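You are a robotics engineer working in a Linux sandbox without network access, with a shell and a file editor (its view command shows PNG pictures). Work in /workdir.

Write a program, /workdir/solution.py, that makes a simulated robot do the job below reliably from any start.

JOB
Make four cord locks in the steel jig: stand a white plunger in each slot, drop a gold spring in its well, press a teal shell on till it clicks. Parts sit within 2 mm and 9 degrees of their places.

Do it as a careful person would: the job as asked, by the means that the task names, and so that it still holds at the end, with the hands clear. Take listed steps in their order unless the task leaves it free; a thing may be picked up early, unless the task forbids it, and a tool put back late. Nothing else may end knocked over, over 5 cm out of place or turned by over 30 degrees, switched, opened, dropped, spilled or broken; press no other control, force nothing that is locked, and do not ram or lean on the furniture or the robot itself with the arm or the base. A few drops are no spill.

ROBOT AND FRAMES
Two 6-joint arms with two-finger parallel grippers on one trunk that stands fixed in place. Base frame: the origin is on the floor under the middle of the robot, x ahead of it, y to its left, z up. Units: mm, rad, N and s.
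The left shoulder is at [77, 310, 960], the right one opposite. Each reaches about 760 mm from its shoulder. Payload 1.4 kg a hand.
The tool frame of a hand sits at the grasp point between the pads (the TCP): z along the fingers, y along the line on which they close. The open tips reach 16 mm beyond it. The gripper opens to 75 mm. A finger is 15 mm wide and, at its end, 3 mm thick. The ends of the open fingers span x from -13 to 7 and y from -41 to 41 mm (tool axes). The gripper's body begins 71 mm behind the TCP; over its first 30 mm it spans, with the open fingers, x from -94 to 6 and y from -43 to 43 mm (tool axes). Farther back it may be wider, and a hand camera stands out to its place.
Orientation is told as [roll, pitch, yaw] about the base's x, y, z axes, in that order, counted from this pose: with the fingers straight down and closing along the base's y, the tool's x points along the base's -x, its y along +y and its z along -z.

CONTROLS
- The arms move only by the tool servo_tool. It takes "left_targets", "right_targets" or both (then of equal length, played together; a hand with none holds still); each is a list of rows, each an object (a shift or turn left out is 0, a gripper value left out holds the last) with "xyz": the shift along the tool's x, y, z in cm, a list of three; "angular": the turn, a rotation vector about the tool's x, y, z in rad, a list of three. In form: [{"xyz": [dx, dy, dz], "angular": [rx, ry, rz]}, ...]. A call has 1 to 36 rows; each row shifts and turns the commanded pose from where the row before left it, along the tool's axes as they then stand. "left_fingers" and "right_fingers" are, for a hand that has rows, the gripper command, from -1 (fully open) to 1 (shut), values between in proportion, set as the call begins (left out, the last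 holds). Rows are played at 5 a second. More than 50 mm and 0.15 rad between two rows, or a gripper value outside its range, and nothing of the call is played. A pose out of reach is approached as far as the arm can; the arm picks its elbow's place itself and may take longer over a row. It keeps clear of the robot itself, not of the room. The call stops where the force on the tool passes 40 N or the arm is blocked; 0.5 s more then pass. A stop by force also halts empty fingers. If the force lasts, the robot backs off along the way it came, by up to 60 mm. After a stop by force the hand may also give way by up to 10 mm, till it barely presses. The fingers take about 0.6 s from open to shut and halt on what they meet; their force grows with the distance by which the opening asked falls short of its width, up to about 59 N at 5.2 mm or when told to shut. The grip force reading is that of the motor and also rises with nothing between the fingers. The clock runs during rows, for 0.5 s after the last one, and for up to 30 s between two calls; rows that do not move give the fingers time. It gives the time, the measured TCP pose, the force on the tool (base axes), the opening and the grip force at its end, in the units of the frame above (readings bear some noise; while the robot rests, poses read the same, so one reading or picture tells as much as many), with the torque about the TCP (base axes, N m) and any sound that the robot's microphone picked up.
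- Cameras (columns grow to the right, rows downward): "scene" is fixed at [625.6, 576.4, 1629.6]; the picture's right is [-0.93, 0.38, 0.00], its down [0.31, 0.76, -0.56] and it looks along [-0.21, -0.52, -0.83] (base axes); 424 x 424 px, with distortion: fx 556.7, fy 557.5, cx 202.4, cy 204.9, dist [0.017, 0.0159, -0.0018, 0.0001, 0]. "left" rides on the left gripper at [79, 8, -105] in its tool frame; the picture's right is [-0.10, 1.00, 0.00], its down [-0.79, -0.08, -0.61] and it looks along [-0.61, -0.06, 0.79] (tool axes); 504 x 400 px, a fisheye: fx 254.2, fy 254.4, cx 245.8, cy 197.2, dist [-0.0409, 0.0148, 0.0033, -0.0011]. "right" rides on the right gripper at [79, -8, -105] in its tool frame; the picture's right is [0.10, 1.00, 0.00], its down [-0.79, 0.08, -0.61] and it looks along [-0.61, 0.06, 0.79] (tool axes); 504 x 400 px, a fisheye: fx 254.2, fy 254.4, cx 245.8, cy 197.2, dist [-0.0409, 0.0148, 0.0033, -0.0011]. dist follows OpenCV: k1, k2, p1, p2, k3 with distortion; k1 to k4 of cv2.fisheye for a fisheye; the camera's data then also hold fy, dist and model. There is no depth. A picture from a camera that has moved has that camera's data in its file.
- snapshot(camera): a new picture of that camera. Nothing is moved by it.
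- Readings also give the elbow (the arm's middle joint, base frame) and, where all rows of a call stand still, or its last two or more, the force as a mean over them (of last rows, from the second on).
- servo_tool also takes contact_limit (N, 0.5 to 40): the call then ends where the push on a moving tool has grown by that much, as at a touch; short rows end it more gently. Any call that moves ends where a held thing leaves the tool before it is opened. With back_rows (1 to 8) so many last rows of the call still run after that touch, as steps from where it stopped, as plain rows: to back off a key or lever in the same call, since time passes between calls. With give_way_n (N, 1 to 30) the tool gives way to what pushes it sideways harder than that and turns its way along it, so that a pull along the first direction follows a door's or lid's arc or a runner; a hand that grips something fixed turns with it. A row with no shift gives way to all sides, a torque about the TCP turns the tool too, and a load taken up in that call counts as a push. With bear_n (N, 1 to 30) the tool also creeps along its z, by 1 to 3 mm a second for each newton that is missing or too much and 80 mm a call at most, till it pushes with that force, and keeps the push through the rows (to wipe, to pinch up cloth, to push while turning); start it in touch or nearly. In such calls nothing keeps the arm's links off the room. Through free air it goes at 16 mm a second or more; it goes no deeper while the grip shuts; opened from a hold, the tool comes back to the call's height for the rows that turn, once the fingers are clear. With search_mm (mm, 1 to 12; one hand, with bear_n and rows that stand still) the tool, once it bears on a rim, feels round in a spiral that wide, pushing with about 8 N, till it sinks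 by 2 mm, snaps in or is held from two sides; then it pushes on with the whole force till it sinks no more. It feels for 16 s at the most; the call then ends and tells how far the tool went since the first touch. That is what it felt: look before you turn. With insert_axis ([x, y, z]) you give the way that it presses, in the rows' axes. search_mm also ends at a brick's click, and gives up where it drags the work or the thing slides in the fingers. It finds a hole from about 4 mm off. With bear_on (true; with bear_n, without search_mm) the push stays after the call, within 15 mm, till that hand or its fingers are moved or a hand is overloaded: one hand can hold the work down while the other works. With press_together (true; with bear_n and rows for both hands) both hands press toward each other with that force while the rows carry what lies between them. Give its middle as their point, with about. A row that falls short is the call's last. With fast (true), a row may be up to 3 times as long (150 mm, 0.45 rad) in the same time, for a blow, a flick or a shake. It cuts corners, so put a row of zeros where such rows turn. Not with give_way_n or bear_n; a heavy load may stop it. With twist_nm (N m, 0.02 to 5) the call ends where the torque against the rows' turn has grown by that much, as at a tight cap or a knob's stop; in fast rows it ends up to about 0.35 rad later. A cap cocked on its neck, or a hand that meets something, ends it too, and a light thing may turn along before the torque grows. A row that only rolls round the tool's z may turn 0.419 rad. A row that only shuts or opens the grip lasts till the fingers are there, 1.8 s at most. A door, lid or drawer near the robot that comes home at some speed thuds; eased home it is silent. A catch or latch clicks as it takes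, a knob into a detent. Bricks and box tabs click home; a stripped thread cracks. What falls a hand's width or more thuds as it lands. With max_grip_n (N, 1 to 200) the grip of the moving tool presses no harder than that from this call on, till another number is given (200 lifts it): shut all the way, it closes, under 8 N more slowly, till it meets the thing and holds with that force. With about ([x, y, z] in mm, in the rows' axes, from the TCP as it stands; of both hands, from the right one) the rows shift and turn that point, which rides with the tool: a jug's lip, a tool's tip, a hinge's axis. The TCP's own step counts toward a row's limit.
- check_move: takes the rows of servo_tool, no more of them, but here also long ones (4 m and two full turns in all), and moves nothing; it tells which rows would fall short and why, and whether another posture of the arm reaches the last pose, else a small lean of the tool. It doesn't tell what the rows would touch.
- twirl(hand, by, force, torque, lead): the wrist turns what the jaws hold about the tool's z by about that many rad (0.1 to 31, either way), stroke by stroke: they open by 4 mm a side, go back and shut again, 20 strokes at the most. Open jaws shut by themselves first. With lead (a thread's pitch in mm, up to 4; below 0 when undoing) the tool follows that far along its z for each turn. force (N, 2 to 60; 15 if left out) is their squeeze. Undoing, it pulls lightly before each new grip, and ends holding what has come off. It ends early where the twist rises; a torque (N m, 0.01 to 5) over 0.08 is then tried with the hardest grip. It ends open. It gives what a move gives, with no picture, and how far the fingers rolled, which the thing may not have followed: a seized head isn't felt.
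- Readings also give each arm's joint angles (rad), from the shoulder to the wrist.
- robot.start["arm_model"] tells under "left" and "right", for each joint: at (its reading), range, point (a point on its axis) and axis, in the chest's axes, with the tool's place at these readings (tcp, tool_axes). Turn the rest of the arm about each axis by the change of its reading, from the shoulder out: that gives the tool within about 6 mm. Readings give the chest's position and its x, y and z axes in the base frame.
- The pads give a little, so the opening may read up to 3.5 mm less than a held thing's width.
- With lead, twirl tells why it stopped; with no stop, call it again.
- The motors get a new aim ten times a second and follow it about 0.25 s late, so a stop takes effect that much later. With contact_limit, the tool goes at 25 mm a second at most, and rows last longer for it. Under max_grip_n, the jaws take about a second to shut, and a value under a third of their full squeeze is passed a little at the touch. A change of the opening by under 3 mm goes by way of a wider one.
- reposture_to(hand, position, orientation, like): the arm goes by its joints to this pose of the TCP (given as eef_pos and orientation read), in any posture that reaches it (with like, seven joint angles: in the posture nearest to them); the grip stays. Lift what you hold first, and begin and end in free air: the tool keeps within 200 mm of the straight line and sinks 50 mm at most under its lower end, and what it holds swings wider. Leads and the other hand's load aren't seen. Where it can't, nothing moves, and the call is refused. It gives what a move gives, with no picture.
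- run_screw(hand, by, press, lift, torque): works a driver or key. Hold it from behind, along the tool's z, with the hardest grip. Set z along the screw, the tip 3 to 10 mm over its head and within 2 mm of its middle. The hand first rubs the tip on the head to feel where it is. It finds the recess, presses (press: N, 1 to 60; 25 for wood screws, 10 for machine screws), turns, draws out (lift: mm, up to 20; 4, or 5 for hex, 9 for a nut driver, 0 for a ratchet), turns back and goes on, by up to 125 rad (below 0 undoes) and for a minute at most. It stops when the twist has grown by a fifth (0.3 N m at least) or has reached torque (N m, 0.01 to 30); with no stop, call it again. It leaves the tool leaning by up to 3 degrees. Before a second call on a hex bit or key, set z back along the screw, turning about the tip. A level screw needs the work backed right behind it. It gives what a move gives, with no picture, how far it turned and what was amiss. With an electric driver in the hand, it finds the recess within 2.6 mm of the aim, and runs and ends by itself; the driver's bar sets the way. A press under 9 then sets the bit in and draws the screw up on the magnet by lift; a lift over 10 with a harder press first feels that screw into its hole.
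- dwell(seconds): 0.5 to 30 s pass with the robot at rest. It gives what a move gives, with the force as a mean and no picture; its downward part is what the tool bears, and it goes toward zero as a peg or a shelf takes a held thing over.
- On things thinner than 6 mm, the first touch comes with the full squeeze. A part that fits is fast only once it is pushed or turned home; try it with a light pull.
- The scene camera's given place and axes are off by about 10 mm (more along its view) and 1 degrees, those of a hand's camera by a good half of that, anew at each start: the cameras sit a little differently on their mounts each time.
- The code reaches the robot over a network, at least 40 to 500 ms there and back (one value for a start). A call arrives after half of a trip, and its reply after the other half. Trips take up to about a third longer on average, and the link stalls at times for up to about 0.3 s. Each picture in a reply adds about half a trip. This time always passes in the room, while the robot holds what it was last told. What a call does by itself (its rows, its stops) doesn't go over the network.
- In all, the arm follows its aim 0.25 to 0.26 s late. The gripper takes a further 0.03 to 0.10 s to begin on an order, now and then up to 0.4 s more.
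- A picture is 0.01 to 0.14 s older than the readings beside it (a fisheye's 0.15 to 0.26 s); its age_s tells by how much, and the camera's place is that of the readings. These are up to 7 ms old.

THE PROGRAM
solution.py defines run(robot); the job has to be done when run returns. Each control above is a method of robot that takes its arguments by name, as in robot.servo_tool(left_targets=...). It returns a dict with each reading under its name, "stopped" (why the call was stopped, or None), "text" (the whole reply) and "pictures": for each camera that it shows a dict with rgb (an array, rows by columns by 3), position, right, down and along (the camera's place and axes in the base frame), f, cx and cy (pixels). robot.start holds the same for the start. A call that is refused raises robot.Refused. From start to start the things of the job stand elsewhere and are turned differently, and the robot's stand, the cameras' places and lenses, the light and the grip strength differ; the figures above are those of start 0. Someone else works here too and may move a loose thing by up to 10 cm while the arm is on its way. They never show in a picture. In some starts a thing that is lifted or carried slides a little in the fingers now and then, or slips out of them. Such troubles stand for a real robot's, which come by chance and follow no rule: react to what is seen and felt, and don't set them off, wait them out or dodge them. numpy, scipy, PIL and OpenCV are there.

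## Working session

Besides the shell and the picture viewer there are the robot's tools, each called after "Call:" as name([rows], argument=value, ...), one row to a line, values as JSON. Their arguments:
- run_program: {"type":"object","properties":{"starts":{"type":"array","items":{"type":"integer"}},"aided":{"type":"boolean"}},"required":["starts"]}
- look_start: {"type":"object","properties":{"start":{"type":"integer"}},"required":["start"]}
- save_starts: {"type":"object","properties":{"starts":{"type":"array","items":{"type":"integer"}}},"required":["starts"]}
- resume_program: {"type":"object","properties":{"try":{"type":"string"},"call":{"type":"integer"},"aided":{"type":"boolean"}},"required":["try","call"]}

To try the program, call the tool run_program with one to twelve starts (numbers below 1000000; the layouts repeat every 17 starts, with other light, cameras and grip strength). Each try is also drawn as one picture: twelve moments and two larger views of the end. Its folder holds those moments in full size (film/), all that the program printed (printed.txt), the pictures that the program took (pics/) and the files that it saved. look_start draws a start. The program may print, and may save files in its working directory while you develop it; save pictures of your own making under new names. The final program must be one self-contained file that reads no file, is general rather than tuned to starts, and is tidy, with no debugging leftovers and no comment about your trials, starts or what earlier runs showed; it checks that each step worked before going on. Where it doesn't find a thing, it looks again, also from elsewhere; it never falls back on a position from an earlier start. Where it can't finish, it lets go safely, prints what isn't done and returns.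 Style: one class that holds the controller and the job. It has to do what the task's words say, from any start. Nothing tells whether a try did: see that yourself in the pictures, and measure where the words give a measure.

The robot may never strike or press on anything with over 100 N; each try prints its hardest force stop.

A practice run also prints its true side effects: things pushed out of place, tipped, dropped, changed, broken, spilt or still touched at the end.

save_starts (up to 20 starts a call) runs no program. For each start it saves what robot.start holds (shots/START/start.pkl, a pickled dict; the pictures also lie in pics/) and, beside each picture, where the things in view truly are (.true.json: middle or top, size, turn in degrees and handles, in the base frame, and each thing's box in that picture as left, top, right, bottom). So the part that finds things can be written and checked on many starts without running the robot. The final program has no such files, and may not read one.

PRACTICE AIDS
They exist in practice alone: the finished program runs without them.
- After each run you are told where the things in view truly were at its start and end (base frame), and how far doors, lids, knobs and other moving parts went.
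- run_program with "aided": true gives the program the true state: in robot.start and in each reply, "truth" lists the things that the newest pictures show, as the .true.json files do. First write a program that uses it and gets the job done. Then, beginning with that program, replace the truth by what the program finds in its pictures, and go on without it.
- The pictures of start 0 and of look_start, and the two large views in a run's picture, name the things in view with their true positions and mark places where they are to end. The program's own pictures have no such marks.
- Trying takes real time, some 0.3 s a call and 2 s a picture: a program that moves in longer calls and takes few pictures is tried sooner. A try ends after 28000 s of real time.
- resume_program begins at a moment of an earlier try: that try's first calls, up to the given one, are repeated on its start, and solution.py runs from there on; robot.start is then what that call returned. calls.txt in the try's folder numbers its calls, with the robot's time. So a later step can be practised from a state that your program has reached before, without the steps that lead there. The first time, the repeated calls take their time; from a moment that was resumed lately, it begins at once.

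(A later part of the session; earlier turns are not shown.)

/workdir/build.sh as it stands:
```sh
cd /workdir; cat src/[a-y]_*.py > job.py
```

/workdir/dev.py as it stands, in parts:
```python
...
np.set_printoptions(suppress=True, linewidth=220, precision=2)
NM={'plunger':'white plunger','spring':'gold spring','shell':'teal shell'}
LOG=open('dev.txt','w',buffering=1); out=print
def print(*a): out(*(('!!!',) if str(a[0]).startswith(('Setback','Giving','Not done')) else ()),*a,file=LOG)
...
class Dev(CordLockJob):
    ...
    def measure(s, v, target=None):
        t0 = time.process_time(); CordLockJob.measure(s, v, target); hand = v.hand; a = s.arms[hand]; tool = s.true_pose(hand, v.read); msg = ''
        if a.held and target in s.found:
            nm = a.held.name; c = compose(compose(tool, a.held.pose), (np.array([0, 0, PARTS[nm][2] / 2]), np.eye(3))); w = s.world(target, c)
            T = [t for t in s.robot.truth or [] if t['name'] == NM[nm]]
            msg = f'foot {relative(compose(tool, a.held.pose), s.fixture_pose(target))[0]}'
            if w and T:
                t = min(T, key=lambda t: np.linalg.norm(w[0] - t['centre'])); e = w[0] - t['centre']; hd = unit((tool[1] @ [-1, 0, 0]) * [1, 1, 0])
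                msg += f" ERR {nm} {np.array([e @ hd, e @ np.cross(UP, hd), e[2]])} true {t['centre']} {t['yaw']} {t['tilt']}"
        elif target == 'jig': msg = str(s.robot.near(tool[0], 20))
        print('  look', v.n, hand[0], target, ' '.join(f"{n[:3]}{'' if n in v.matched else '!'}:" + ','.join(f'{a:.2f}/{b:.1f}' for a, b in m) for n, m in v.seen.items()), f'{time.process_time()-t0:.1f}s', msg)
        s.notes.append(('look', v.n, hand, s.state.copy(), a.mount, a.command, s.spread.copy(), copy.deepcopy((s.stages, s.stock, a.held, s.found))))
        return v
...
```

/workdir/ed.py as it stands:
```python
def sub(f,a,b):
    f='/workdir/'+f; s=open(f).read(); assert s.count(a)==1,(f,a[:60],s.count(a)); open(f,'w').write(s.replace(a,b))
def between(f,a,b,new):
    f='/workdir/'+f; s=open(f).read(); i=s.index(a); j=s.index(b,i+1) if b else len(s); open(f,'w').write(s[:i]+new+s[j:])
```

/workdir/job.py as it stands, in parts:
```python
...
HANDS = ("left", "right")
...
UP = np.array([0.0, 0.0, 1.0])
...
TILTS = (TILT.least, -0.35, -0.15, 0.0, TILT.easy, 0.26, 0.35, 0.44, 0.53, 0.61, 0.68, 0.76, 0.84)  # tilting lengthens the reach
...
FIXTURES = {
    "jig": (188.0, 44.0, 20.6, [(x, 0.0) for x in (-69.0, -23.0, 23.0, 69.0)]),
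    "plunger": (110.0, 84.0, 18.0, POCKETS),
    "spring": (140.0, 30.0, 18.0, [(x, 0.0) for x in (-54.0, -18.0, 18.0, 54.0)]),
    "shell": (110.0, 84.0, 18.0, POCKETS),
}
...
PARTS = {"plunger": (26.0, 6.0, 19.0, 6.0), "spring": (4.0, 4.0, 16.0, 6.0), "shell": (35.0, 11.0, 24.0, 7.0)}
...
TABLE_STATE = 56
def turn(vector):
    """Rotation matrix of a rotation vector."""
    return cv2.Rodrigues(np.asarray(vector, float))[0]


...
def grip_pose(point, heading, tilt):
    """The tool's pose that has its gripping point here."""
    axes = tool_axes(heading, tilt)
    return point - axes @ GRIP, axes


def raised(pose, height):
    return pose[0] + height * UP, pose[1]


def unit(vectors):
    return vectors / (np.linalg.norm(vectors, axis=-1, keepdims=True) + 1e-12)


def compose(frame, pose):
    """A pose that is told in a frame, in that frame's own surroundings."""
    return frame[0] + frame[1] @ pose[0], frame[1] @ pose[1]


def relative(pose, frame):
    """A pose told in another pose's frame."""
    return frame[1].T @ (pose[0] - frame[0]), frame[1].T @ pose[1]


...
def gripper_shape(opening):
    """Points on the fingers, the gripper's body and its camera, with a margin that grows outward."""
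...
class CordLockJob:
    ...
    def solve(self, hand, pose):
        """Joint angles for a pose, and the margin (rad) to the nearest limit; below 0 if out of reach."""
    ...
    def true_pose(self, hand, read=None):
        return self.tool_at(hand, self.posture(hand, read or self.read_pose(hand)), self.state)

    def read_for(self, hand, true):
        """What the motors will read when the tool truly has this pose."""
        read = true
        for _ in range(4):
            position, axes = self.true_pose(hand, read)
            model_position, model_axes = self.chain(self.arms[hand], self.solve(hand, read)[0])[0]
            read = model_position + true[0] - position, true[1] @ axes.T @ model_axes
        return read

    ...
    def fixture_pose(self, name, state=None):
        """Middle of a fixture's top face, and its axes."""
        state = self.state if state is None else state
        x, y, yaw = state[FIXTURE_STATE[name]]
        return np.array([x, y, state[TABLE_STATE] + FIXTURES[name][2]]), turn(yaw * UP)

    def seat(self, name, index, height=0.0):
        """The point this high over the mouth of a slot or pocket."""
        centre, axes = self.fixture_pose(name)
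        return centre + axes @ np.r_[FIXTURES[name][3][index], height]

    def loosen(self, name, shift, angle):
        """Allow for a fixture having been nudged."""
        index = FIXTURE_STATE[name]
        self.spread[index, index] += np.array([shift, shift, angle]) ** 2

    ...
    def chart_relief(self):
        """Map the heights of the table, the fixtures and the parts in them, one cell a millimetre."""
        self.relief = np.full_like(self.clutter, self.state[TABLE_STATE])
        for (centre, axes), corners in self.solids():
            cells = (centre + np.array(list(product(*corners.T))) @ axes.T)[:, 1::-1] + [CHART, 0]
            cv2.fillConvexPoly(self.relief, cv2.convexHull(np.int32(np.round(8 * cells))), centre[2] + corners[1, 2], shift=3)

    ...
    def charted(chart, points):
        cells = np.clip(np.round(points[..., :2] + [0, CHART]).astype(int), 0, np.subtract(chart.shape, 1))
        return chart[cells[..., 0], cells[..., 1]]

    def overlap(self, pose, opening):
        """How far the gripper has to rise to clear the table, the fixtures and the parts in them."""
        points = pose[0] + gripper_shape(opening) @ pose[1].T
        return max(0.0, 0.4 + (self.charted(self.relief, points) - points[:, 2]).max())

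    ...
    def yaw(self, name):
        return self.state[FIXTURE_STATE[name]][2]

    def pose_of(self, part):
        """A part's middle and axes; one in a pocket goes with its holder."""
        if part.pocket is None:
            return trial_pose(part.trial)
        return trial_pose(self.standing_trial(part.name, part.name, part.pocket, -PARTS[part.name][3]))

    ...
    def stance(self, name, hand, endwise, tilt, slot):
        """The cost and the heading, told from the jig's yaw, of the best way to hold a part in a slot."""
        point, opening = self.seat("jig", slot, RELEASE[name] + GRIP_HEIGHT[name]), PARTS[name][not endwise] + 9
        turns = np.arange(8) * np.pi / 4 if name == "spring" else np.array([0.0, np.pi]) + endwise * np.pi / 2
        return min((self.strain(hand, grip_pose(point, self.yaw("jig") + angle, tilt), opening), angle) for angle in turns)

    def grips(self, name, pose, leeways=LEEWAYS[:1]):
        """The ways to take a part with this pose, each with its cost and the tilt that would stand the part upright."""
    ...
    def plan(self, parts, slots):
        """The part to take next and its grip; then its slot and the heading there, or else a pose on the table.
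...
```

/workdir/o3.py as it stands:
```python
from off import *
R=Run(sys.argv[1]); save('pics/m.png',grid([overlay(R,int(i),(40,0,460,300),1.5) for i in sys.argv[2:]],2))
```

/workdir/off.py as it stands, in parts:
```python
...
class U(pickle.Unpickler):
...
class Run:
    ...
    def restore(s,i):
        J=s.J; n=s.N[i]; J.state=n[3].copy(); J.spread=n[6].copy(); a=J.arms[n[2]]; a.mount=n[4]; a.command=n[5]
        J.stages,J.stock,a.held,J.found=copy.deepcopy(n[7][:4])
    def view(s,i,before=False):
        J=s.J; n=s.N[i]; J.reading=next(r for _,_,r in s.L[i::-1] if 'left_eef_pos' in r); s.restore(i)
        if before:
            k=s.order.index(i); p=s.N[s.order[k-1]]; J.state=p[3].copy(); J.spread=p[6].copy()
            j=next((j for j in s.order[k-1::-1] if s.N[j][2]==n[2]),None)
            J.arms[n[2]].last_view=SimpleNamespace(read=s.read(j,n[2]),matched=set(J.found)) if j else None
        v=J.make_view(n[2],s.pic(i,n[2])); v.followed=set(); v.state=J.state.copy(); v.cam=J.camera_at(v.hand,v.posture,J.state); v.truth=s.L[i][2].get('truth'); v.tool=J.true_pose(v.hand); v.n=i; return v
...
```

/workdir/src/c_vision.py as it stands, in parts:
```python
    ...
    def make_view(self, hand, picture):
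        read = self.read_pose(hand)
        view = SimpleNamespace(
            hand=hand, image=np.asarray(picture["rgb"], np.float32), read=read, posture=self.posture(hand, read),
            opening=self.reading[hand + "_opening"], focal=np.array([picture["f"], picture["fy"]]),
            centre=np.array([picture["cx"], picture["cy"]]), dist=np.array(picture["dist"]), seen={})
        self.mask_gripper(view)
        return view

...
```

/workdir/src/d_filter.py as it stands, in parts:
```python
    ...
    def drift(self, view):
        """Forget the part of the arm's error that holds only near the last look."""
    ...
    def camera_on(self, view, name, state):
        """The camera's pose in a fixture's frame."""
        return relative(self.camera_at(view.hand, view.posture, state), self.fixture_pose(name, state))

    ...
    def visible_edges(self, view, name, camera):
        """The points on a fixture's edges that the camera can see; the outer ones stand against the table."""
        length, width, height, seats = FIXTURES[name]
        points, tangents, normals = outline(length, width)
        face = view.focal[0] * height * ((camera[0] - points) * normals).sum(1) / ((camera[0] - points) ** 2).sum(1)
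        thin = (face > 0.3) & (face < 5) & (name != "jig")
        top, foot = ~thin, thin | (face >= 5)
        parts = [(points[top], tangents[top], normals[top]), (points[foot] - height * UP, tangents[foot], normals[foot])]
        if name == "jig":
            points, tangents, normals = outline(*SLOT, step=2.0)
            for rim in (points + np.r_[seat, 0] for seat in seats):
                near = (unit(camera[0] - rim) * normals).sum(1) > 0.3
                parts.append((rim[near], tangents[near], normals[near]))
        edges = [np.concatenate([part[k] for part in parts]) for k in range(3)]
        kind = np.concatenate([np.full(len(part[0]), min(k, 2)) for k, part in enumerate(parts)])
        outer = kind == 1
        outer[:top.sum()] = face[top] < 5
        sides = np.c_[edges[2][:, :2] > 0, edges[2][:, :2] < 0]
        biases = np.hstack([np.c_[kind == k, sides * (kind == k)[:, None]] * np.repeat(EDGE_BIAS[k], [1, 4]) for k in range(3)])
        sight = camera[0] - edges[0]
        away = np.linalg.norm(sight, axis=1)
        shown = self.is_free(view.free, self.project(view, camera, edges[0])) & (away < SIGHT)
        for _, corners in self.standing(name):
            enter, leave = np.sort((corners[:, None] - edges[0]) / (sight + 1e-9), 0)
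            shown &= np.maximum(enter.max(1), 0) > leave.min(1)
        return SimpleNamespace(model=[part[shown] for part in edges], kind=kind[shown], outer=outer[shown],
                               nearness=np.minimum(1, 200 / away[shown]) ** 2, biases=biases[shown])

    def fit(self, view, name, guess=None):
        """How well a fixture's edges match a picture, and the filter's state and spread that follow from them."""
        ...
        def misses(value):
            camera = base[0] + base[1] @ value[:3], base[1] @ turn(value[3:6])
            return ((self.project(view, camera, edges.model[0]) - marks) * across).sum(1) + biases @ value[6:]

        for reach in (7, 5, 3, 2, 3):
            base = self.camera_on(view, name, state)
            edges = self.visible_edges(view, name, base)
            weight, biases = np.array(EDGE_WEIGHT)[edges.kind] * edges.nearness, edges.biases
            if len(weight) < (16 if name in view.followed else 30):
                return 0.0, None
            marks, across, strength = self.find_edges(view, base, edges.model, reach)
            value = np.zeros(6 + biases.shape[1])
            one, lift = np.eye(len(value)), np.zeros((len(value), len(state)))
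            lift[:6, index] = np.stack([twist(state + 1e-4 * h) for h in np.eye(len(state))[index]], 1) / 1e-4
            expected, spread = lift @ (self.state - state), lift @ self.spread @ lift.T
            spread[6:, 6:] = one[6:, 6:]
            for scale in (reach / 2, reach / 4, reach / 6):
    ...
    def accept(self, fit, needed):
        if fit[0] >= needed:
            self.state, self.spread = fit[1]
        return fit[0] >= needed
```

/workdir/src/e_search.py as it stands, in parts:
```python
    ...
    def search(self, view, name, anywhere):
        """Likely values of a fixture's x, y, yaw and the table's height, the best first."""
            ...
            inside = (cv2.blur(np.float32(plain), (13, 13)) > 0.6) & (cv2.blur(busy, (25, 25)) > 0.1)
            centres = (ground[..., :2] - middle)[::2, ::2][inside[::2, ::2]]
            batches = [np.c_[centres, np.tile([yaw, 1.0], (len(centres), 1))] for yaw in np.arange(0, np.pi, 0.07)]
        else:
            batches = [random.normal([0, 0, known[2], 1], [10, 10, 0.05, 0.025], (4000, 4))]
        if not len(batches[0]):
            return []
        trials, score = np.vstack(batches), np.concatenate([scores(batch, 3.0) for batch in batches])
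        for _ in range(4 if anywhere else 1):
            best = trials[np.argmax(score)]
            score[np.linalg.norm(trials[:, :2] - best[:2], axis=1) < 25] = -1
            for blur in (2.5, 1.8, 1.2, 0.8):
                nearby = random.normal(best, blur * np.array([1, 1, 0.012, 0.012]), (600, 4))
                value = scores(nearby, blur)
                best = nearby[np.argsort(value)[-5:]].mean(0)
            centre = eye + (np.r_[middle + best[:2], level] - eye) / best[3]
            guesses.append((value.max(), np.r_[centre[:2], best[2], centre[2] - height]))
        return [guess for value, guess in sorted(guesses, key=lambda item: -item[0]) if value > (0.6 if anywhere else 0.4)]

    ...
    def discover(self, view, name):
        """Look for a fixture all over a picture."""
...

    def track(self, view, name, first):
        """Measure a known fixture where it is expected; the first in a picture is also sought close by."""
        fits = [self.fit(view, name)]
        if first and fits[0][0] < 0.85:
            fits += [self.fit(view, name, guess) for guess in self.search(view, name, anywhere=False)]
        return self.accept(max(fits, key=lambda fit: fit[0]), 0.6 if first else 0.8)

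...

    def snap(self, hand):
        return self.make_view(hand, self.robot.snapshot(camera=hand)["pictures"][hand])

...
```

```bash
cd /workdir; cat > s3.py <<'E'
from off import *
def load(run,i):
    R=Run(run); J=R.J
    notes=U(open(R.dir+'/notes.pkl','rb')).load()
    for h in HANDS:
        k=[j for j in R.order if j<=i and R.N[j][2]==h][-1]; J.arms[h].mount=R.N[k][4]
    k=[j for j in R.order if j<=i][-1]; R.restore(k)
    for a in J.arms.values(): a.held=None
    c=[n for n in notes if n[0]=='clutter'][0][1]; J.clutter=np.kron(c,np.ones((5,5))).astype(np.float32); J.chart_relief(); return R,J
def why(J,hand,pose,opening):
    points = pose[0] + gripper_shape(opening) @ pose[1].T
    read=J.read_for(hand,pose); a,m=J.solve(hand,read); a2,m2=J.solve(hand,raised(read,30))
    return f'ov {J.overlap(pose,opening):.1f} m {m:.2f} {m2:.2f} ang {a.round(2)} clut {np.any(J.charted(J.clutter, points) > points[:, 2] - J.state[TABLE_STATE] + 1)}'
if __name__=='__main__':
    R,J=load('017_start17',943); J.stages=[3,2,2,2]; J.stock['shell']=[0,1,2]; print(J.state[44:])
    print([[round(x,2) for x in l] for l in J.arms['right'].limits])
    for p in range(3):
        part=SimpleNamespace(name='shell',pocket=p); g=J.grips('shell',J.pose_of(part)); print(p,J.pose_of(part)[0],[(x.hand[0],x.endwise,x.tilt,round(x.cost,1),x.direct) for x in g])
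    for s in (1,2,3):
        print('slot',s,[(h[0],e,t,round(c,1)) for h in HANDS for e in (0,1) for t in TILTS[4:] for c in [J.stance('shell',h,e,t,s)[0]] if c<99])
    for t in TILTS[4:]:
        for a in (0,1,2,3):
          pose=grip_pose(J.seat('shell',2,11),J.yaw('shell')+a*np.pi/2,t)
          if J.solve('right',pose)[1]>-0.2: print(t,a,why(J,'right',pose,46 if a%2 else 22))
    R,J=load('017_start31',990); print(J.state[44:])
    for s in range(4):
        print('slot',s,J.seat('jig',s),[(h[0],e,t,round(c,1)) for h in HANDS for e in (0,1) for t in TILTS[4:] for c in [J.stance('plunger',h,e,t,s)[0]] if c<99])
    for t in (0.76,0.84,0.93,1.0):
        for a in (2,3):
          pose=grip_pose(J.seat('jig',0,8.5),J.yaw('jig')+a*np.pi/2,t); print(t,a,why(J,'right',pose,15))
E
python3 s3.py
```

```text
[ 609.66 -113.34    1.54  499.87  314.62    2.14  572.03  142.25    1.5   521.57 -100.24    1.58  741.91]
[[np.float64(-2.58), np.float64(3.02)], [np.float64(-1.54), np.float64(2.06)], [np.float64(0.55), np.float64(3.05)], [np.float64(-1.54), np.float64(1.54)], [np.float64(0.03), np.float64(3.11)], [np.float64(-2.06), np.float64(2.06)]]
0 [ 545.96 -129.92  764.91] [('r', np.False_, 0.17, np.float64(0.2), True), ('r', np.False_, 0.26, np.float64(0.1), True), ('r', np.False_, 0.35, np.float64(0.1), True), ('r', np.False_, 0.44, np.float64(0.2), True), ('r', np.False_, 0.53, np.float64(10.3), True), ('r', np.False_, 0.61, np.float64(10.4), True), ('r', np.False_, 0.68, np.float64(10.5), True), ('r', np.False_, 0.76, np.float64(10.7), True), ('r', np.False_, 0.84, np.float64(10.9), True), ('r', np.False_, -0.58, np.float64(11.2), False), ('r', np.False_, -0.35, np.float64(10.6), False), ('r', np.False_, -0.15, np.float64(10.2), False), ('r', np.False_, 0.0, np.float64(0.1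), False), ('r', np.False_, 0.17, np.float64(0.2), True), ('r', np.True_, 0.17, np.float64(0.6), True), ('r', np.True_, 0.26, np.float64(0.3), True), ('r', np.True_, 0.35, np.float64(0.4), True), ('r', np.True_, 0.44, np.float64(0.5), True), ('r', np.True_, 0.53, np.float64(0.6), True), ('r', np.True_, 0.61, np.float64(0.7), True), ('r', np.True_, 0.68, np.float64(0.8), True), ('r', np.True_, 0.76, np.float64(1.0), True), ('r', np.True_, 0.84, np.float64(1.2), True)]
1 [ 497.96 -130.54  764.91] [('r', np.False_, -0.15, np.float64(0.3), False), ('r', np.False_, 0.0, np.float64(0.1), False), ('r', np.False_, 0.17, np.float64(0.0), True), ('r', np.False_, 0.26, np.float64(0.0), True), ('r', np.False_, 0.35, np.float64(0.1), True), ('r', np.False_, 0.44, np.float64(0.2), True), ('r', np.False_, 0.53, np.float64(10.3), True), ('r', np.False_, 0.61, np.float64(10.4), True), ('r', np.False_, 0.68, np.float64(10.5), True), ('r', np.False_, 0.76, np.float64(10.7), True), ('r', np.False_, 0.84, np.float64(10.9), True), ('r', np.False_, -0.58, np.float64(11.2), False), ('r', np.False_, -0.35, np.float64(10.6), False), ('r', np.False_, -0.15, np.float64(10.2), False), ('r', np.False_, 0.0, np.float64(0.1), False), ('r', np.False_, 0.17, np.float64(0.0), True), ('r', np.False_, 0.26, np.float64(0.1), True), ('r', np.False_, 0.35, np.float64(0.2), True), ('r', np.False_, 0.44, np.float64(0.4), True), ('l', np.False_, 0.76, np.float64(0.8), True), ('l', np.False_, 0.84, np.float64(0.9), True), ('r', np.True_, 0.0, np.float64(0.5), False), ('r', np.True_, 0.17, np.float64(0.3), True), ('r', np.True_, 0.26, np.float64(0.3), True), ('r', np.True_, 0.35, np.float64(0.4), True), ('r', np.True_, 0.44, np.float64(0.5), True), ('r', np.True_, 0.53, np.float64(0.6), True), ('r', np.True_, 0.61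, np.float64(0.7), True), ('r', np.True_, 0.68, np.float64(0.8), True), ('l', np.True_, 0.76, np.float64(1.2), True), ('r', np.True_, 0.76, np.float64(1.0), True), ('l', np.True_, 0.84, np.float64(1.2), True), ('r', np.True_, 0.84, np.float64(1.2), True)]
2 [545.18 -69.93 764.91] [('r', np.False_, 0.35, np.float64(0.5), True), ('r', np.False_, 0.44, np.float64(0.3), True), ('r', np.False_, 0.53, np.float64(0.3), True), ('r', np.False_, 0.61, np.float64(0.4), True), ('r', np.False_, 0.68, np.float64(10.5), True), ('r', np.False_, 0.76, np.float64(10.7), True), ('r', np.False_, 0.84, np.float64(10.9), True), ('r', np.False_, -0.58, np.float64(11.2), False), ('r', np.False_, -0.35, np.float64(0.6), False), ('r', np.False_, -0.15, np.float64(0.3), False), ('r', np.False_, 0.0, np.float64(0.4), False), ('l', np.False_, 0.84, np.float64(1.0), True), ('r', np.True_, 0.26, np.float64(0.7), True), ('r', np.True_, 0.35, np.float64(0.4), True), ('r', np.True_, 0.44, np.float64(0.5), True), ('r', np.True_, 0.53, np.float64(0.6), True), ('r', np.True_, 0.61, np.float64(0.7), True), ('l', np.True_, 0.68, np.float64(0.9), True), ('r', np.True_, 0.68, np.float64(0.8), True), ('l', np.True_, 0.76, np.float64(1.0), True), ('r', np.True_, 0.76, np.float64(1.0), True), ('l', np.True_, 0.84, np.float64(1.2), True), ('r', np.True_, 0.84, np.float64(1.2), True)]
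slot 1 [('r', 1, 0.44, np.float64(0.1)), ('r', 1, 0.53, np.float64(0.0)), ('r', 1, 0.61, np.float64(0.0)), ('r', 1, 0.68, np.float64(0.0)), ('r', 1, 0.76, np.float64(0.0)), ('r', 1, 0.84, np.float64(0.0))]
slot 2 [('r', 1, 0.53, np.float64(0.1)), ('r', 1, 0.61, np.float64(0.0)), ('r', 1, 0.68, np.float64(0.0)), ('r', 1, 0.76, np.float64(0.0)), ('r', 1, 0.84, np.float64(0.0))]
slot 3 [('l', 1, 0.84, np.float64(0.1)), ('r', 1, 0.61, np.float64(0.1)), ('r', 1, 0.68, np.float64(0.0)), ('r', 1, 0.76, np.float64(0.0)), ('r', 1, 0.84, np.float64(0.0))]
0.26 0 ov 0.0 m -0.10 -0.35 ang [ 0.42  1.33  0.48  1.31  1.35 -1.13] clut False
0.26 3 ov 0.0 m 0.11 0.02 ang [0.42 1.23 0.69 1.07 1.69 0.41] clut False
0.35 0 ov 0.0 m 0.11 0.02 ang [ 0.39  1.23  0.69  1.17  1.27 -1.15] clut False
0.35 3 ov 0.0 m 0.39 0.34 ang [0.43 1.09 0.97 0.85 1.73 0.42] clut False
0.44 0 ov 0.0 m 0.24 0.17 ang [ 0.36  1.17  0.82  1.08  1.18 -1.17] clut False
0.44 3 ov 0.0 m 0.59 0.55 ang [0.45 1.   1.17 0.67 1.77 0.41] clut False
0.53 0 ov 0.0 m 0.34 0.29 ang [ 0.34  1.12  0.92  0.99  1.09 -1.18] clut False
0.53 3 ov 0.0 m 0.75 0.72 ang [0.46 0.93 1.33 0.49 1.81 0.41] clut False
0.61 0 ov 0.0 m 0.41 0.37 ang [ 0.31  1.1   0.99  0.93  1.01 -1.19] clut False
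0.61 3 ov 0.0 m 0.88 0.85 ang [0.47 0.88 1.46 0.34 1.85 0.4 ] clut False
0.68 0 ov 0.0 m 0.47 0.43 ang [ 0.29  1.08  1.05  0.87  0.94 -1.2 ] clut True
0.68 3 ov 0.0 m 0.98 0.96 ang [0.49 0.84 1.56 0.21 1.89 0.39] clut False
0.76 0 ov 0.0 m 0.52 0.49 ang [ 0.26  1.07  1.1   0.82  0.86 -1.21] clut True
0.76 3 ov 0.0 m 1.08 1.06 ang [0.5  0.82 1.66 0.07 1.92 0.38] clut False
0.84 0 ov 0.0 m 0.57 0.54 ang [ 0.24  1.06  1.15  0.76  0.78 -1.21] clut True
0.84 3 ov 0.0 m 1.11 1.11 ang [ 0.51  0.8   1.75 -0.08  1.96  0.36] clut False
[ 618.43 -138.02    3.11  511.81   85.37    1.81  476.46 -116.6     1.39  576.33 -284.63    1.16  741.53]
slot 0 [ 687.41 -139.86  762.13] [('r', 0, 0.76, np.float64(0.1)), ('r', 0, 0.84, np.float64(0.0))]
slot 1 [ 641.42 -138.63  762.13] [('r', 0, 0.53, np.float64(0.4)), ('r', 0, 0.61, np.float64(0.0)), ('r', 0, 0.68, np.float64(0.0)), ('r', 0, 0.76, np.float64(0.0)), ('r', 0, 0.84, np.float64(0.0))]
slot 2 [ 595.44 -137.41  762.13] [('r', 0, 0.35, np.float64(0.5)), ('r', 0, 0.44, np.float64(0.0)), ('r', 0, 0.53, np.float64(0.0)), ('r', 0, 0.61, np.float64(0.0)), ('r', 0, 0.68, np.float64(0.0)), ('r', 0, 0.76, np.float64(0.0)), ('r', 0, 0.84, np.float64(0.0))]
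slot 3 [ 549.46 -136.18  762.13] [('r', 0, 0.26, np.float64(0.0)), ('r', 0, 0.35, np.float64(0.0)), ('r', 0, 0.44, np.float64(0.0)), ('r', 0, 0.53, np.float64(0.0)), ('r', 0, 0.61, np.float64(0.0)), ('r', 0, 0.68, np.float64(0.0)), ('r', 0, 0.76, np.float64(0.0)), ('r', 0, 0.84, np.float64(0.0)), ('r', 1, 0.17, np.float64(0.2)), ('r', 1, 0.26, np.float64(0.2)), ('r', 1, 0.35, np.float64(0.1)), ('r', 1, 0.44, np.float64(0.0)), ('r', 1, 0.53, np.float64(0.0)), ('r', 1, 0.61, np.float64(0.0)), ('r', 1, 0.68, np.float64(0.0)), ('r', 1, 0.76, np.float64(0.0)), ('r', 1, 0.84, np.float64(0.0))]
0.76 2 ov 0.0 m 0.25 0.22 ang [0.31 1.23 0.83 0.35 1.78 0.26] clut False
0.76 3 ov 0.0 m -1.07 -1.10 ang [ 0.13  1.5   0.24  1.29  0.82 -1.36] clut True
0.84 2 ov 0.0 m 0.44 0.42 ang [0.31 1.16 1.02 0.15 1.81 0.25] clut False
0.84 3 ov 0.0 m -1.05 -1.08 ang [ 0.11  1.51  0.24  1.28  0.74 -1.38] clut True
0.93 2 ov 0.0 m 0.60 0.59 ang [ 0.32  1.11  1.18 -0.05  1.83  0.23] clut False
0.93 3 ov 0.0 m -1.04 -1.06 ang [ 0.08  1.52  0.24  1.27  0.65 -1.4 ] clut True
1.0 2 ov 6.1 m 0.70 0.70 ang [ 0.33  1.09  1.28 -0.2   1.85  0.21] clut False
1.0 3 ov 0.0 m -1.03 -1.05 ang [ 0.07  1.54  0.24  1.26  0.58 -1.41] clut True
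```

```bash
cd /workdir; cat > s4.py <<'E'
from s3 import *
R,J=load('017_start17',943); J.stages=[3,2,2,2]; J.stock['shell']=[0,1,2]
t=time.time()
try: print(J.plan([SimpleNamespace(name='shell',pocket=p) for p in (0,1,2)],[1,2,3])[2:])
except Setback as e: print(e)
print(time.time()-t)
E
python3 s4.py; grep -n -A22 'SEEN shell 943' runs/017_start17/dev.txt | cut -c1-200
```

```text
no way is found to bring a shell to slot 2
73.31443786621094
1009:SEEN shell 943 1.30 [0.51] [ 587.2 -197.5  772.9] ang [85. -8.  3.] tilt 9 TRUE [([587.0, -198.0, 773.0], -93.0, 0), ([587.0, -198.0, 774.0], -93.0, 2)]
1010-!!! Setback: no way is found to bring a shell to slot 2.
1011-!!! Setback: no way is found to bring a shell to slot 2.
1012-!!! Setback: no way is found to bring a shell to slot 2.
1013-!!! Setback: no way is found to bring a shell to slot 2.
1014-!!! Setback: no way is found to bring a shell to slot 2.
1015-!!! Setback: no way is found to bring a shell to slot 2.
1016-!!! Setback: no way is found to bring a shell to slot 2.
1017-!!! Setback: no way is found to bring a shell to slot 2.
1018-!!! Setback: no way is found to bring a shell to slot 2.
1019-!!! Setback: no way is found to bring a shell to slot 2.
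1020-!!! Setback: no way is found to bring a shell to slot 2.
1021-!!! Setback: no way is found to bring a shell to slot 2.
1022-PLAN shell 0 right end=True tilt=0.68 up=0.68 op=46.0 low=False cost=2.16 slot 3 4.71238898038469 1.8s
1023-    944 r t 1573.3 [585.6, -202.7, 823.2] F [-1.7, -1.1, -0.6] op 42.5 0.0  
1024-    945 r t 1575.0 [587.1, -200.0, 860.9] F [0.1, 0.2, -0.7] op 42.5 0.1  
1025-    946 r t 1578.2 [526.6, -147.5, 857.6] F [0.4, -0.1, -0.3] op 45.8 0.0  
1026-  look 947 r shell she!:0.60/1.1,0.60/1.1 jig:0.97/1.8 spr:0.89/1.0 0.2s 
1027-    948 r t 1580.9 [526.7, -147.4, 857.9] F [0.5, -0.1, -0.9] op 45.8 0.0  
1028-  look 949 r shell she:0.65/0.6,0.65/0.6 jig:0.97/1.3 spr:0.89/0.7 0.2s 
1029-    950 r t 1583.8 [526.0, -146.1, 792.1] F [-0.1, 0.2, 0.9] op 45.8 0.0  
1030-  look 951 r shell she:0.86/2.2 jig:0.89/1.0 spr:0.87/1.0 0.1s 
1031-    952 r t 1586.1 [525.3, -148.4, 777.7] F [0.5, -0.7, 0.9] op 45.8 0.1  
```

```bash
cd /workdir; python3 o3.py 017_start17 55 67 110 114 947 59; grep 'look' runs/017_start17/dev.txt | head -12 | cut -c1-160
```

```text
  look 0 l None  2.0s 
  look 3 l None spr:0.88/0.6 1.8s 
  look 5 l None spr:0.87/1.1 plu:0.98/0.8 she:0.96/0.4 1.3s 
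  look 7 l None spr:0.93/0.9 plu:0.95/0.5 0.6s 
  look 9 l None she:0.95/0.6 0.7s 
  look 0 r None she:0.25/0.6,0.71/1.3 0.7s 
  look 12 r None she:0.47/0.8,0.81/3.6 jig:0.80/1.1 0.8s 
  look 14 r None she:0.40/0.8,0.96/3.4 jig:0.93/1.7 0.2s 
  look 16 r None jig:0.95/3.6 she:0.98/1.0 0.1s 
  look 18 r None  0.0s 
  look 21 l plunger plu:0.98/1.2 spr:0.96/0.7 0.1s 
  look 23 l plunger plu:0.99/1.4 0.0s 
```

View /workdir/pics/m.png

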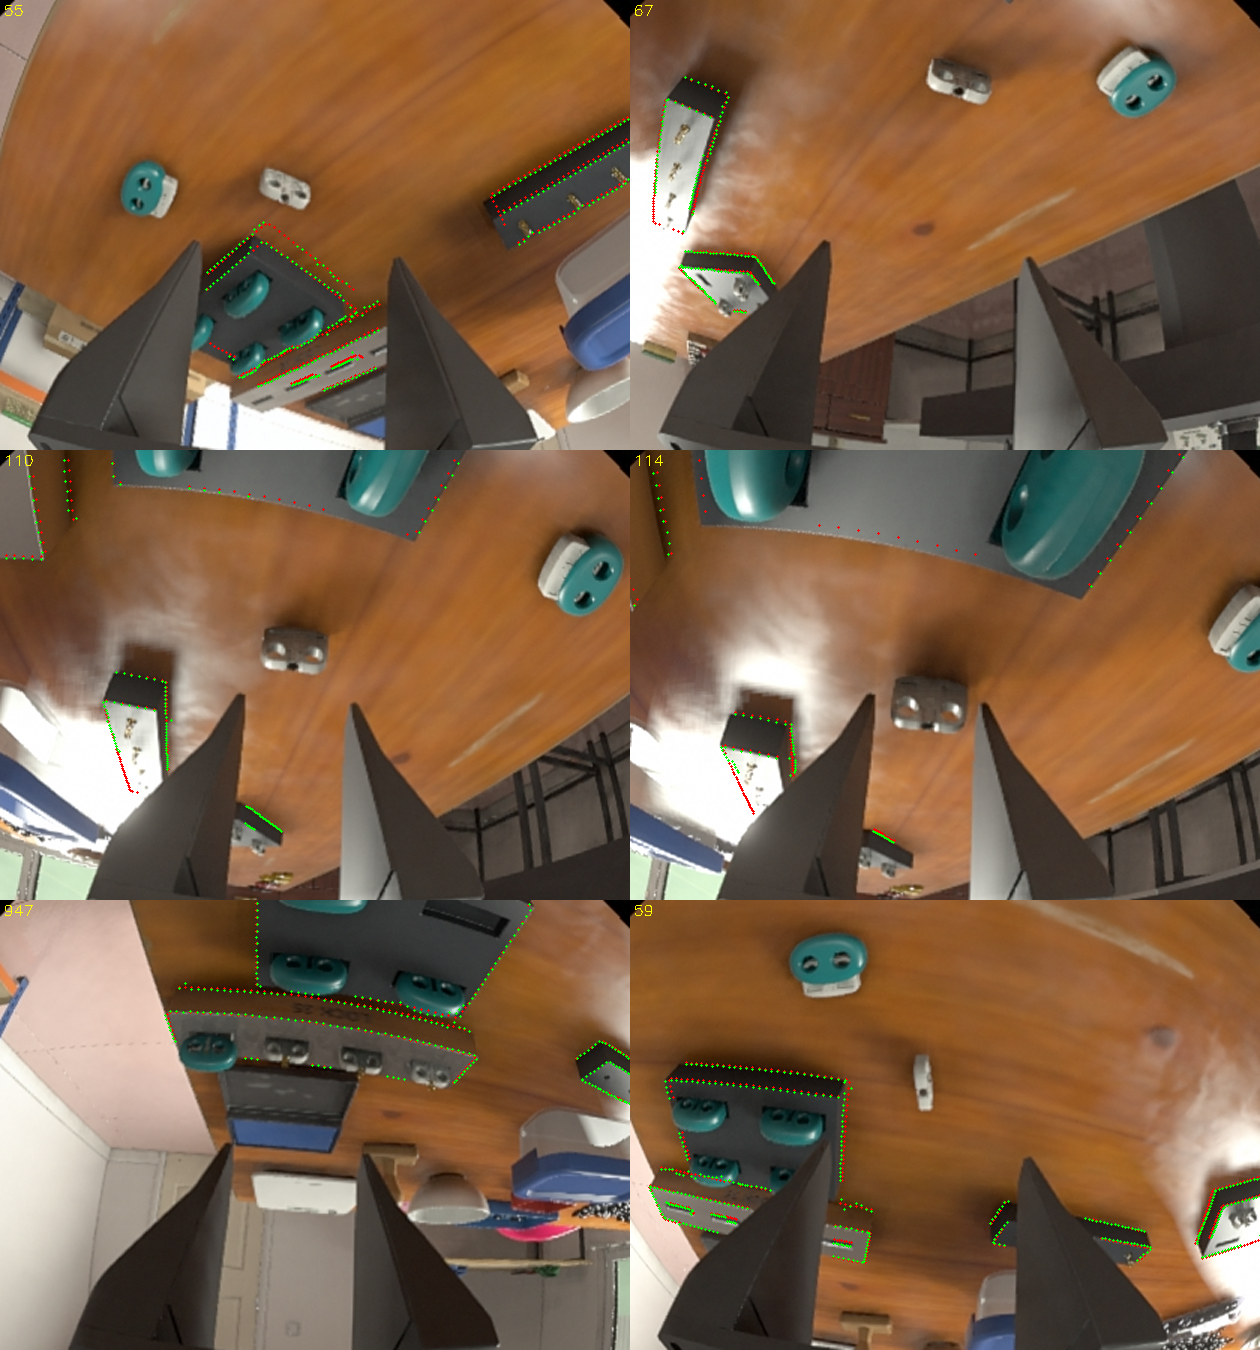

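```bash
cd /workdir; cat ed.py; cat t30.py; cp -r src src_bak2
```

```text
def sub(f,a,b):
    f='/workdir/'+f; s=open(f).read(); assert s.count(a)==1,(f,a[:60],s.count(a)); open(f,'w').write(s.replace(a,b))
def between(f,a,b,new):
    f='/workdir/'+f; s=open(f).read(); i=s.index(a); j=s.index(b,i+1) if b else len(s); open(f,'w').write(s[:i]+new+s[j:])
from off import *
import re
NM={'jig':'steel jig','plunger':'plunger holder','spring':'spring holder','shell':'shell holder'}
def world(R,ids,p):
    J=R.J; fx=J.nearest_fixture(p); F=[q for i in ids for q in R.L[i][2]['truth'] if q['name']==NM[fx]]
    if not F: return p
    F=F[-1]; y=np.radians(F['yaw']); y+=np.pi*np.round((J.yaw(fx)-y)/np.pi); return compose((np.r_[F['centre'][:2],740+FIXTURES[fx][2]],turn(y*UP)),relative((p,np.eye(3)),J.fixture_pose(fx)))[0]
def truth(R,ids,name,p):
    T=[t for i in ids for t in R.L[i][2]['truth'] if t['name'].endswith(name)]; return min(T,key=lambda t:np.linalg.norm(t['centre']-p))
def load(pat):
    for d in sorted(sum([glob.glob(f'runs/{p}*') for p in pat.split(',')],[])):
        R=Run(d[5:]); R.notes=U(open(d+'/notes.pkl','rb')).load()
        R.J.clutter=np.kron([n for n in R.notes if n[0]=='clutter'][0][1],np.ones((5,5),np.float32)); yield R
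if __name__=='__main__':
  for R in load(sys.argv[1]):
    J=R.J; F=[int(m) for m in re.findall(r'FOLLOW (\d+)',open(R.dir+'/dev.txt').read())]
    for _,name,slots,place,radius,ids,sc0,t0 in [n for n in R.notes if n[0]=='inspect' and n[1] in sys.argv[2:] and len(n[5])>1]:
        V=[R.view(i) for i in ids]; S=[J.evidence(v,name,place) for v in V]
        seeds=[t[:3] for _,_,t in J.homes(name,slots) if np.linalg.norm((t[:3]-place)[:2])<radius]; sc,t=J.locate(S,name,seeds+J.candidates(S,name,place,radius))
        if t is None: print(ids[0],'none'); continue
        w=world(R,ids,t[:3]); T=truth(R,ids,name,w); s=J.settle(name,t); o=f"{R.dir[-7:]} {ids[0]} {name} {sc0:.2f}>{sc:.2f} err {(w-T['centre']).round(1)} tilt {np.degrees(np.arccos(trial_pose(t)[1][2,2])):.0f}>{np.degrees(np.arccos(trial_pose(s)[1][2,2])):.0f}/{T['tilt']}"
        for i in [i for i in F if ids[-1]<i<ids[-1]+10]:
            v=R.view(i); sc,s=J.refine([J.evidence(v,name,s[:3])],name,s[None],[3,3,0,0,0,0]); o+=f" | {sc:.2f} {(world(R,ids,s[:3])-T['centre']).round(1)}"
        print(o,flush=True)
```

```bash
cd /workdir; cat > e3.py <<'E'
from ed import *
between('src/e_search.py','    def track(self','    def snap(self','''    def track(self, view, name, needed):
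        """Measure a known fixture where it is expected; the first in a picture is also sought close by."""
        fits = [self.fit(view, name)]
        if not view.matched and fits[0][0] < 0.85:
            fits += [self.fit(view, name, guess) for guess in self.search(view, name, anywhere=False)]
        if self.accept(max(fits, key=lambda fit: fit[0]), needed):
            view.matched.add(name)

    def measure(self, view, target=None):
        """Measure the known fixtures in a picture, and seek the others. For the target, a poorer match will do."""
        self.drift(view)
        shown = {name: self.visible_edges(view, name, self.camera_on(view, name, self.state)).nearness.sum()
                 for name in self.found}
        names = sorted((name for name in shown if shown[name] > (4 if name == target else 16)),
                       key=lambda name: (name != target, -shown[name]))
        for name in names:
            self.track(view, name, 0.8)
        for name in names:
            if name not in view.matched and (view.matched or name == target):
                self.track(view, name, 0.8 if name != target else 0.5 if view.matched else 0.6)
        view.matched |= {name for name in FIXTURES if name not in self.found and self.discover(view, name)}
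        view.state = self.state.copy()
        return view

''')
sub('src/c_vision.py','dist=np.array(picture["dist"]), seen={})','dist=np.array(picture["dist"]), matched=set(), seen={})')
sub('src/e_search.py','for _ in range(4 if anywhere else 1):','for _ in range(4):')
sub('src/e_search.py','axis=1) < 25] = -1','axis=1) < (25 if anywhere else 5)] = -1')
sub('src/d_filter.py','(16 if name in view.followed else 30)','(16 if name in view.followed else 20 if view.matched else 30)')
E
python3 e3.py; sh build.sh; cat > s5.py <<'E'
from off import *
import re
NM={'jig':'steel jig','plunger':'plunger holder','spring':'spring holder','shell':'shell holder'}
PN={'plunger':'white plunger','spring':'gold spring','shell':'teal shell'}
def replay(run,upto=10**9,show=()):
    R=Run(run); J=R.J; txt=open(R.dir+'/dev.txt').read(); T={int(m[1]):(m[2],m[3]) for m in re.finditer(r'look (\d+) . (\w+) (.*)',txt) if int(m[1])}
    order=[i for i in R.order if i>18 and i<upto]; R.restore(16); R.restore(18); R.restore(9); R.restore(18); last={h:None for h in HANDS}; fix={}; rows=[]; diff=[]
    st,sp=J.state.copy(),J.spread.copy(); prev=18
    for i in order:
        v=R.view(i); J.state,J.spread=st,sp; J.arms[v.hand].last_view=last[v.hand]; tg=None if T[i][0]=='None' else T[i][0]
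        if len(J.found)<4: J.found=set(FIXTURES)
        if tg: J.loosen(tg,0.2,0.002)
        t0=time.process_time(); J.measure(v,tg); st,sp=J.state.copy(),J.spread.copy(); last[v.hand]=v
        for t in R.L[i][2]['truth']: fix[t['name']]=t
        s=' '.join(f"{n[:3]}{'' if n in v.matched else '!'}:" + ','.join(f'{a:.2f}' for a, b in m) for n, m in v.seen.items())
        old={n for n in FIXTURES if n[:3]+':' in T[i][1]}
        if i in show or (tg and (tg in old)!=(tg in v.matched)) or (old and not v.matched): print(run,i,tg,s,'| OLD',T[i][1][:80],f'{time.process_time()-t0:.1f}s')
        a=J.arms[v.hand]; m=re.search(r'ERR \w+ \[(.*?)\] true \[(.*?)\]',T[i][1])
        if tg=='jig' and a.held and m:
            tool=J.true_pose(v.hand,v.read); c=compose(compose(tool,a.held.pose),(np.array([0,0,PARTS[a.held.name][2]/2]),np.eye(3))); F=fix[NM[tg]]
            y=np.radians(F['yaw']); y+=np.pi*np.round((J.yaw(tg)-y)/np.pi); w=compose((np.r_[F['centre'][:2],760.6],turn(y*UP)),relative(c,J.fixture_pose(tg)))[0]
            e=w-np.array(m[2].split(','),float); hd=unit(tool[1]@[-1,0,0]*[1,1,0])
            if w[2]<800: rows.append([e@hd,e@np.cross(UP,hd),e[2],*map(float,m[1].split())])
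        diff.append((len(old),len(v.matched)))
    rows=np.array(rows).reshape(-1,6); print(run,'n',len(rows),'median|err| new/old',np.median(np.abs(rows),0),'maxdiff',np.abs(rows[:,:3]-rows[:,3:]).max(0,initial=0),'matched old/new',np.mean(diff,0))
if __name__=='__main__': replay(sys.argv[1],int(sys.argv[2]),set(map(int,sys.argv[3:])))
E
(python3 s5.py 017_start17 2000 55 59 63 67 108 110 114 117 119 347 351 355 359 947 949 > o_a.txt 2>&1 & python3 s5.py 017_start31 1000 > o_b.txt 2>&1; wait); cat o_a.txt o_b.txt | cut -c1-230
```

```text
017_start17 55 None spr!:0.37,0.37,0.37,0.37,0.37,0.74 she:0.64,0.64,0.64,0.64,0.89 jig:0.91 | OLD spr!:0.37/0.7,0.37/0.7 she:0.64/1.2,0.64/1.2 jig!:0.40/1.8 0.3s  0.5s
017_start17 59 None she:0.96 jig:0.91 plu!:0.79,0.79 spr:0.96 | OLD she!:0.11/1.9,0.00/2.7 jig:0.92/3.7 plu:0.86/3.4 spr:0.96/1.5 0.2s  0.2s
017_start17 63 None jig:0.96 she:0.92 spr:0.94 | OLD jig:0.96/2.9 she:0.92/3.0 spr:0.94/0.8 0.1s  0.1s
017_start17 67 None spr!:0.70,0.70,0.70,0.70,0.70,0.67 plu:0.93 | OLD spr:0.63/4.1,0.63/4.1 plu:0.93/1.8 0.1s  0.3s
017_start17 108 None spr!:0.80,0.80,0.80,0.80,0.80 | OLD spr:0.80/3.0,0.80/3.0 0.1s  0.3s
017_start17 110 None spr!:0.74,0.74,0.74,0.74,0.74 | OLD spr:0.75/2.9,0.75/2.9 0.1s  0.4s
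017_start17 114 None spr!:0.47,0.49,0.49,0.49,0.49 | OLD spr!:0.56/1.1,0.56/1.1 0.2s  0.3s
017_start17 117 None spr!:0.67,0.65,0.65,0.65,0.67 | OLD spr:0.68/1.9,0.68/1.9 0.1s  0.3s
017_start17 119 None spr!:0.58,0.58,0.58,0.58,0.52 | OLD spr!:0.56/3.1,0.56/3.2 0.2s  0.3s
017_start17 347 None spr!:0.71,0.71,0.71,0.71,0.71,0.69 she:0.98 jig:0.85 | OLD spr:0.93/3.2 she!:0.07/1.8 jig!:0.00/1.5 0.1s  0.3s
017_start17 351 None she:0.99 jig:0.89 plu!:0.73,0.79 spr:0.94 | OLD she:0.99/1.6 jig:0.86/1.3 plu!:0.80/1.5 spr:0.96/0.9 0.2s  0.2s
017_start17 355 None jig:0.95 she:0.96 spr:0.91 | OLD jig:0.95/2.5 she:0.96/1.5 spr:0.91/0.4 0.1s  0.1s
017_start17 359 None spr!:0.76,0.76,0.76,0.76,0.76,0.76 she:0.99 jig:0.97 | OLD spr:0.80/2.9,0.80/2.9 she:0.94/3.1 0.2s  0.3s
017_start17 787 jig jig:0.52,0.57,0.52,0.57,0.88 she:0.96 | OLD jig!:0.57/1.2,0.57/1.2 0.2s [('lunger', [587.0, -198.0, 765.0], -93.0, 0), ('spr 0.3s
017_start17 947 shell she:0.60,0.60,0.60,0.60,0.60,0.60 jig:0.97 spr:0.89 | OLD she!:0.60/1.1,0.60/1.1 jig:0.97/1.8 spr:0.89/1.0 0.2s  0.3s
017_start17 949 shell she:0.69,0.69,0.69,0.69,0.69,0.69 jig:0.97 spr:0.89 | OLD she:0.65/0.6,0.65/0.6 jig:0.97/1.3 spr:0.89/0.7 0.2s  0.3s
017_start17 n 63 median|err| new/old [3.02 0.26 1.15 2.99 0.28 1.1 ] maxdiff [0.52 0.24 0.25] matched old/new [2.2  2.27]
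Traceback (most recent call last):
  File "/workdir/s5.py", line 26, in <module>
    if __name__=='__main__': replay(sys.argv[1],int(sys.argv[2]),set(map(int,sys.argv[3:])))
                             ~~~~~~^^^^^^^^^^^^^^^^^^^^^^^^^^^^^^^^^^^^^^^^^^^^^^^^^^^^^^^^^
  File "/workdir/s5.py", line 7, in replay
    order=[i for i in R.order if i>18 and i<upto]; R.restore(16); R.restore(18); R.restore(9); R.restore(18); last={h:None for h in HANDS}; fix={}; rows=[]; diff=[]
                                                   ~~~~~~~~~^^^^
  File "/workdir/off.py", line 28, in restore
    J=s.J; n=s.N[i]; J.state=n[3].copy(); J.spread=n[6].copy(); a=J.arms[n[2]]; a.mount=n[4]; a.command=n[5]
             ~~~^^^
KeyError: 16
```

```bash
cd /workdir; cat > e3.py <<'E'
from ed import *
sub('src/d_filter.py','if len(weight) < (16 if name in view.followed else 20 if view.matched else 30):','if len(weight) < 16 or edges.size < 30 and name not in view.followed:')
sub('src/d_filter.py','biases=biases[shown])','biases=biases[shown],\n                               size=np.maximum(1, 200 / away[shown]).sum())')
sub('s5.py','R.restore(16); R.restore(18); R.restore(9); R.restore(18);','[R.restore(i) for i in R.order if i<=18];')
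E
python3 e3.py; sh build.sh; (python3 s5.py 017_start17 700 108 110 114 117 119 > o_a.txt 2>&1 & python3 s5.py 017_start31 1500 > o_b.txt 2>&1; wait); cat o_a.txt o_b.txt | cut -c1-230
```

```text
017_start17 108 None spr!:0.80,0.80,0.80,0.80,0.80 | OLD spr:0.80/3.0,0.80/3.0 0.1s  0.3s
017_start17 110 None spr!:0.74,0.74,0.74,0.74,0.74,0.76 jig:0.12,0.97,0.97,0.97,0.97 she:0.97 | OLD spr:0.75/2.9,0.75/2.9 0.1s  0.5s
017_start17 114 None spr!:0.53,0.53,0.53,0.53,0.53,0.53 jig:0.97 | OLD spr!:0.56/1.1,0.56/1.1 0.2s  0.3s
017_start17 117 None spr!:0.65,0.50,0.50,0.65,0.59,0.54 jig:0.97 | OLD spr:0.68/1.9,0.68/1.9 0.1s  0.3s
017_start17 119 None spr!:0.56,0.56,0.56,0.56,0.56,0.56 jig:0.97 she:0.97 | OLD spr!:0.56/3.1,0.56/3.2 0.2s  0.3s
017_start17 n 42 median|err| new/old [3.6  0.25 1.24 3.58 0.23 1.19] maxdiff [0.39 0.17 0.23] matched old/new [2.27 2.34]
017_start31 194 None  | OLD she:0.99/1.3 0.0s  0.0s
017_start31 284 None  | OLD she:0.99/1.2 0.0s  0.0s
017_start31 410 None  | OLD she:0.99/1.6 0.0s  0.0s
017_start31 504 None  | OLD she:0.99/1.1 0.0s  0.0s
017_start31 572 None jig!:0.00,0.00,0.00,0.00,0.00 | OLD she:0.99/0.9 jig!:0.00/1.3 0.1s  0.2s
017_start31 654 jig jig!:0.06,0.87,0.87,0.87,0.87,0.06,0.87,0.87,0.87,0.87 | OLD jig!:0.04/2.1,0.87/12.7 she:0.75/3.7,0.75/3.6 0.2s foot [24.88  2.61  1.9 ] ERR  0.5s
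017_start31 655 jig jig!:0.04,0.87,0.87,0.87,0.87,0.04,0.87,0.87,0.87,0.87 | OLD jig!:0.03/0.3,0.84/11.2 she:0.76/1.5,0.76/1.4 0.2s foot [24.52  2.87  2.03] ERR  0.5s
017_start31 857 None jig!:0.64,0.64,0.64,0.64,0.64 | OLD jig:0.64/1.9,0.64/1.9 0.1s  0.3s
017_start31 860 None jig!:0.67,0.67,0.67,0.67,0.67 | OLD jig:0.68/1.8,0.68/1.8 0.1s  0.3s
017_start31 n 33 median|err| new/old [0.73 0.83 0.63 0.65 0.8  0.65] maxdiff [1.09 0.13 1.53] matched old/new [2.54 2.05]
```

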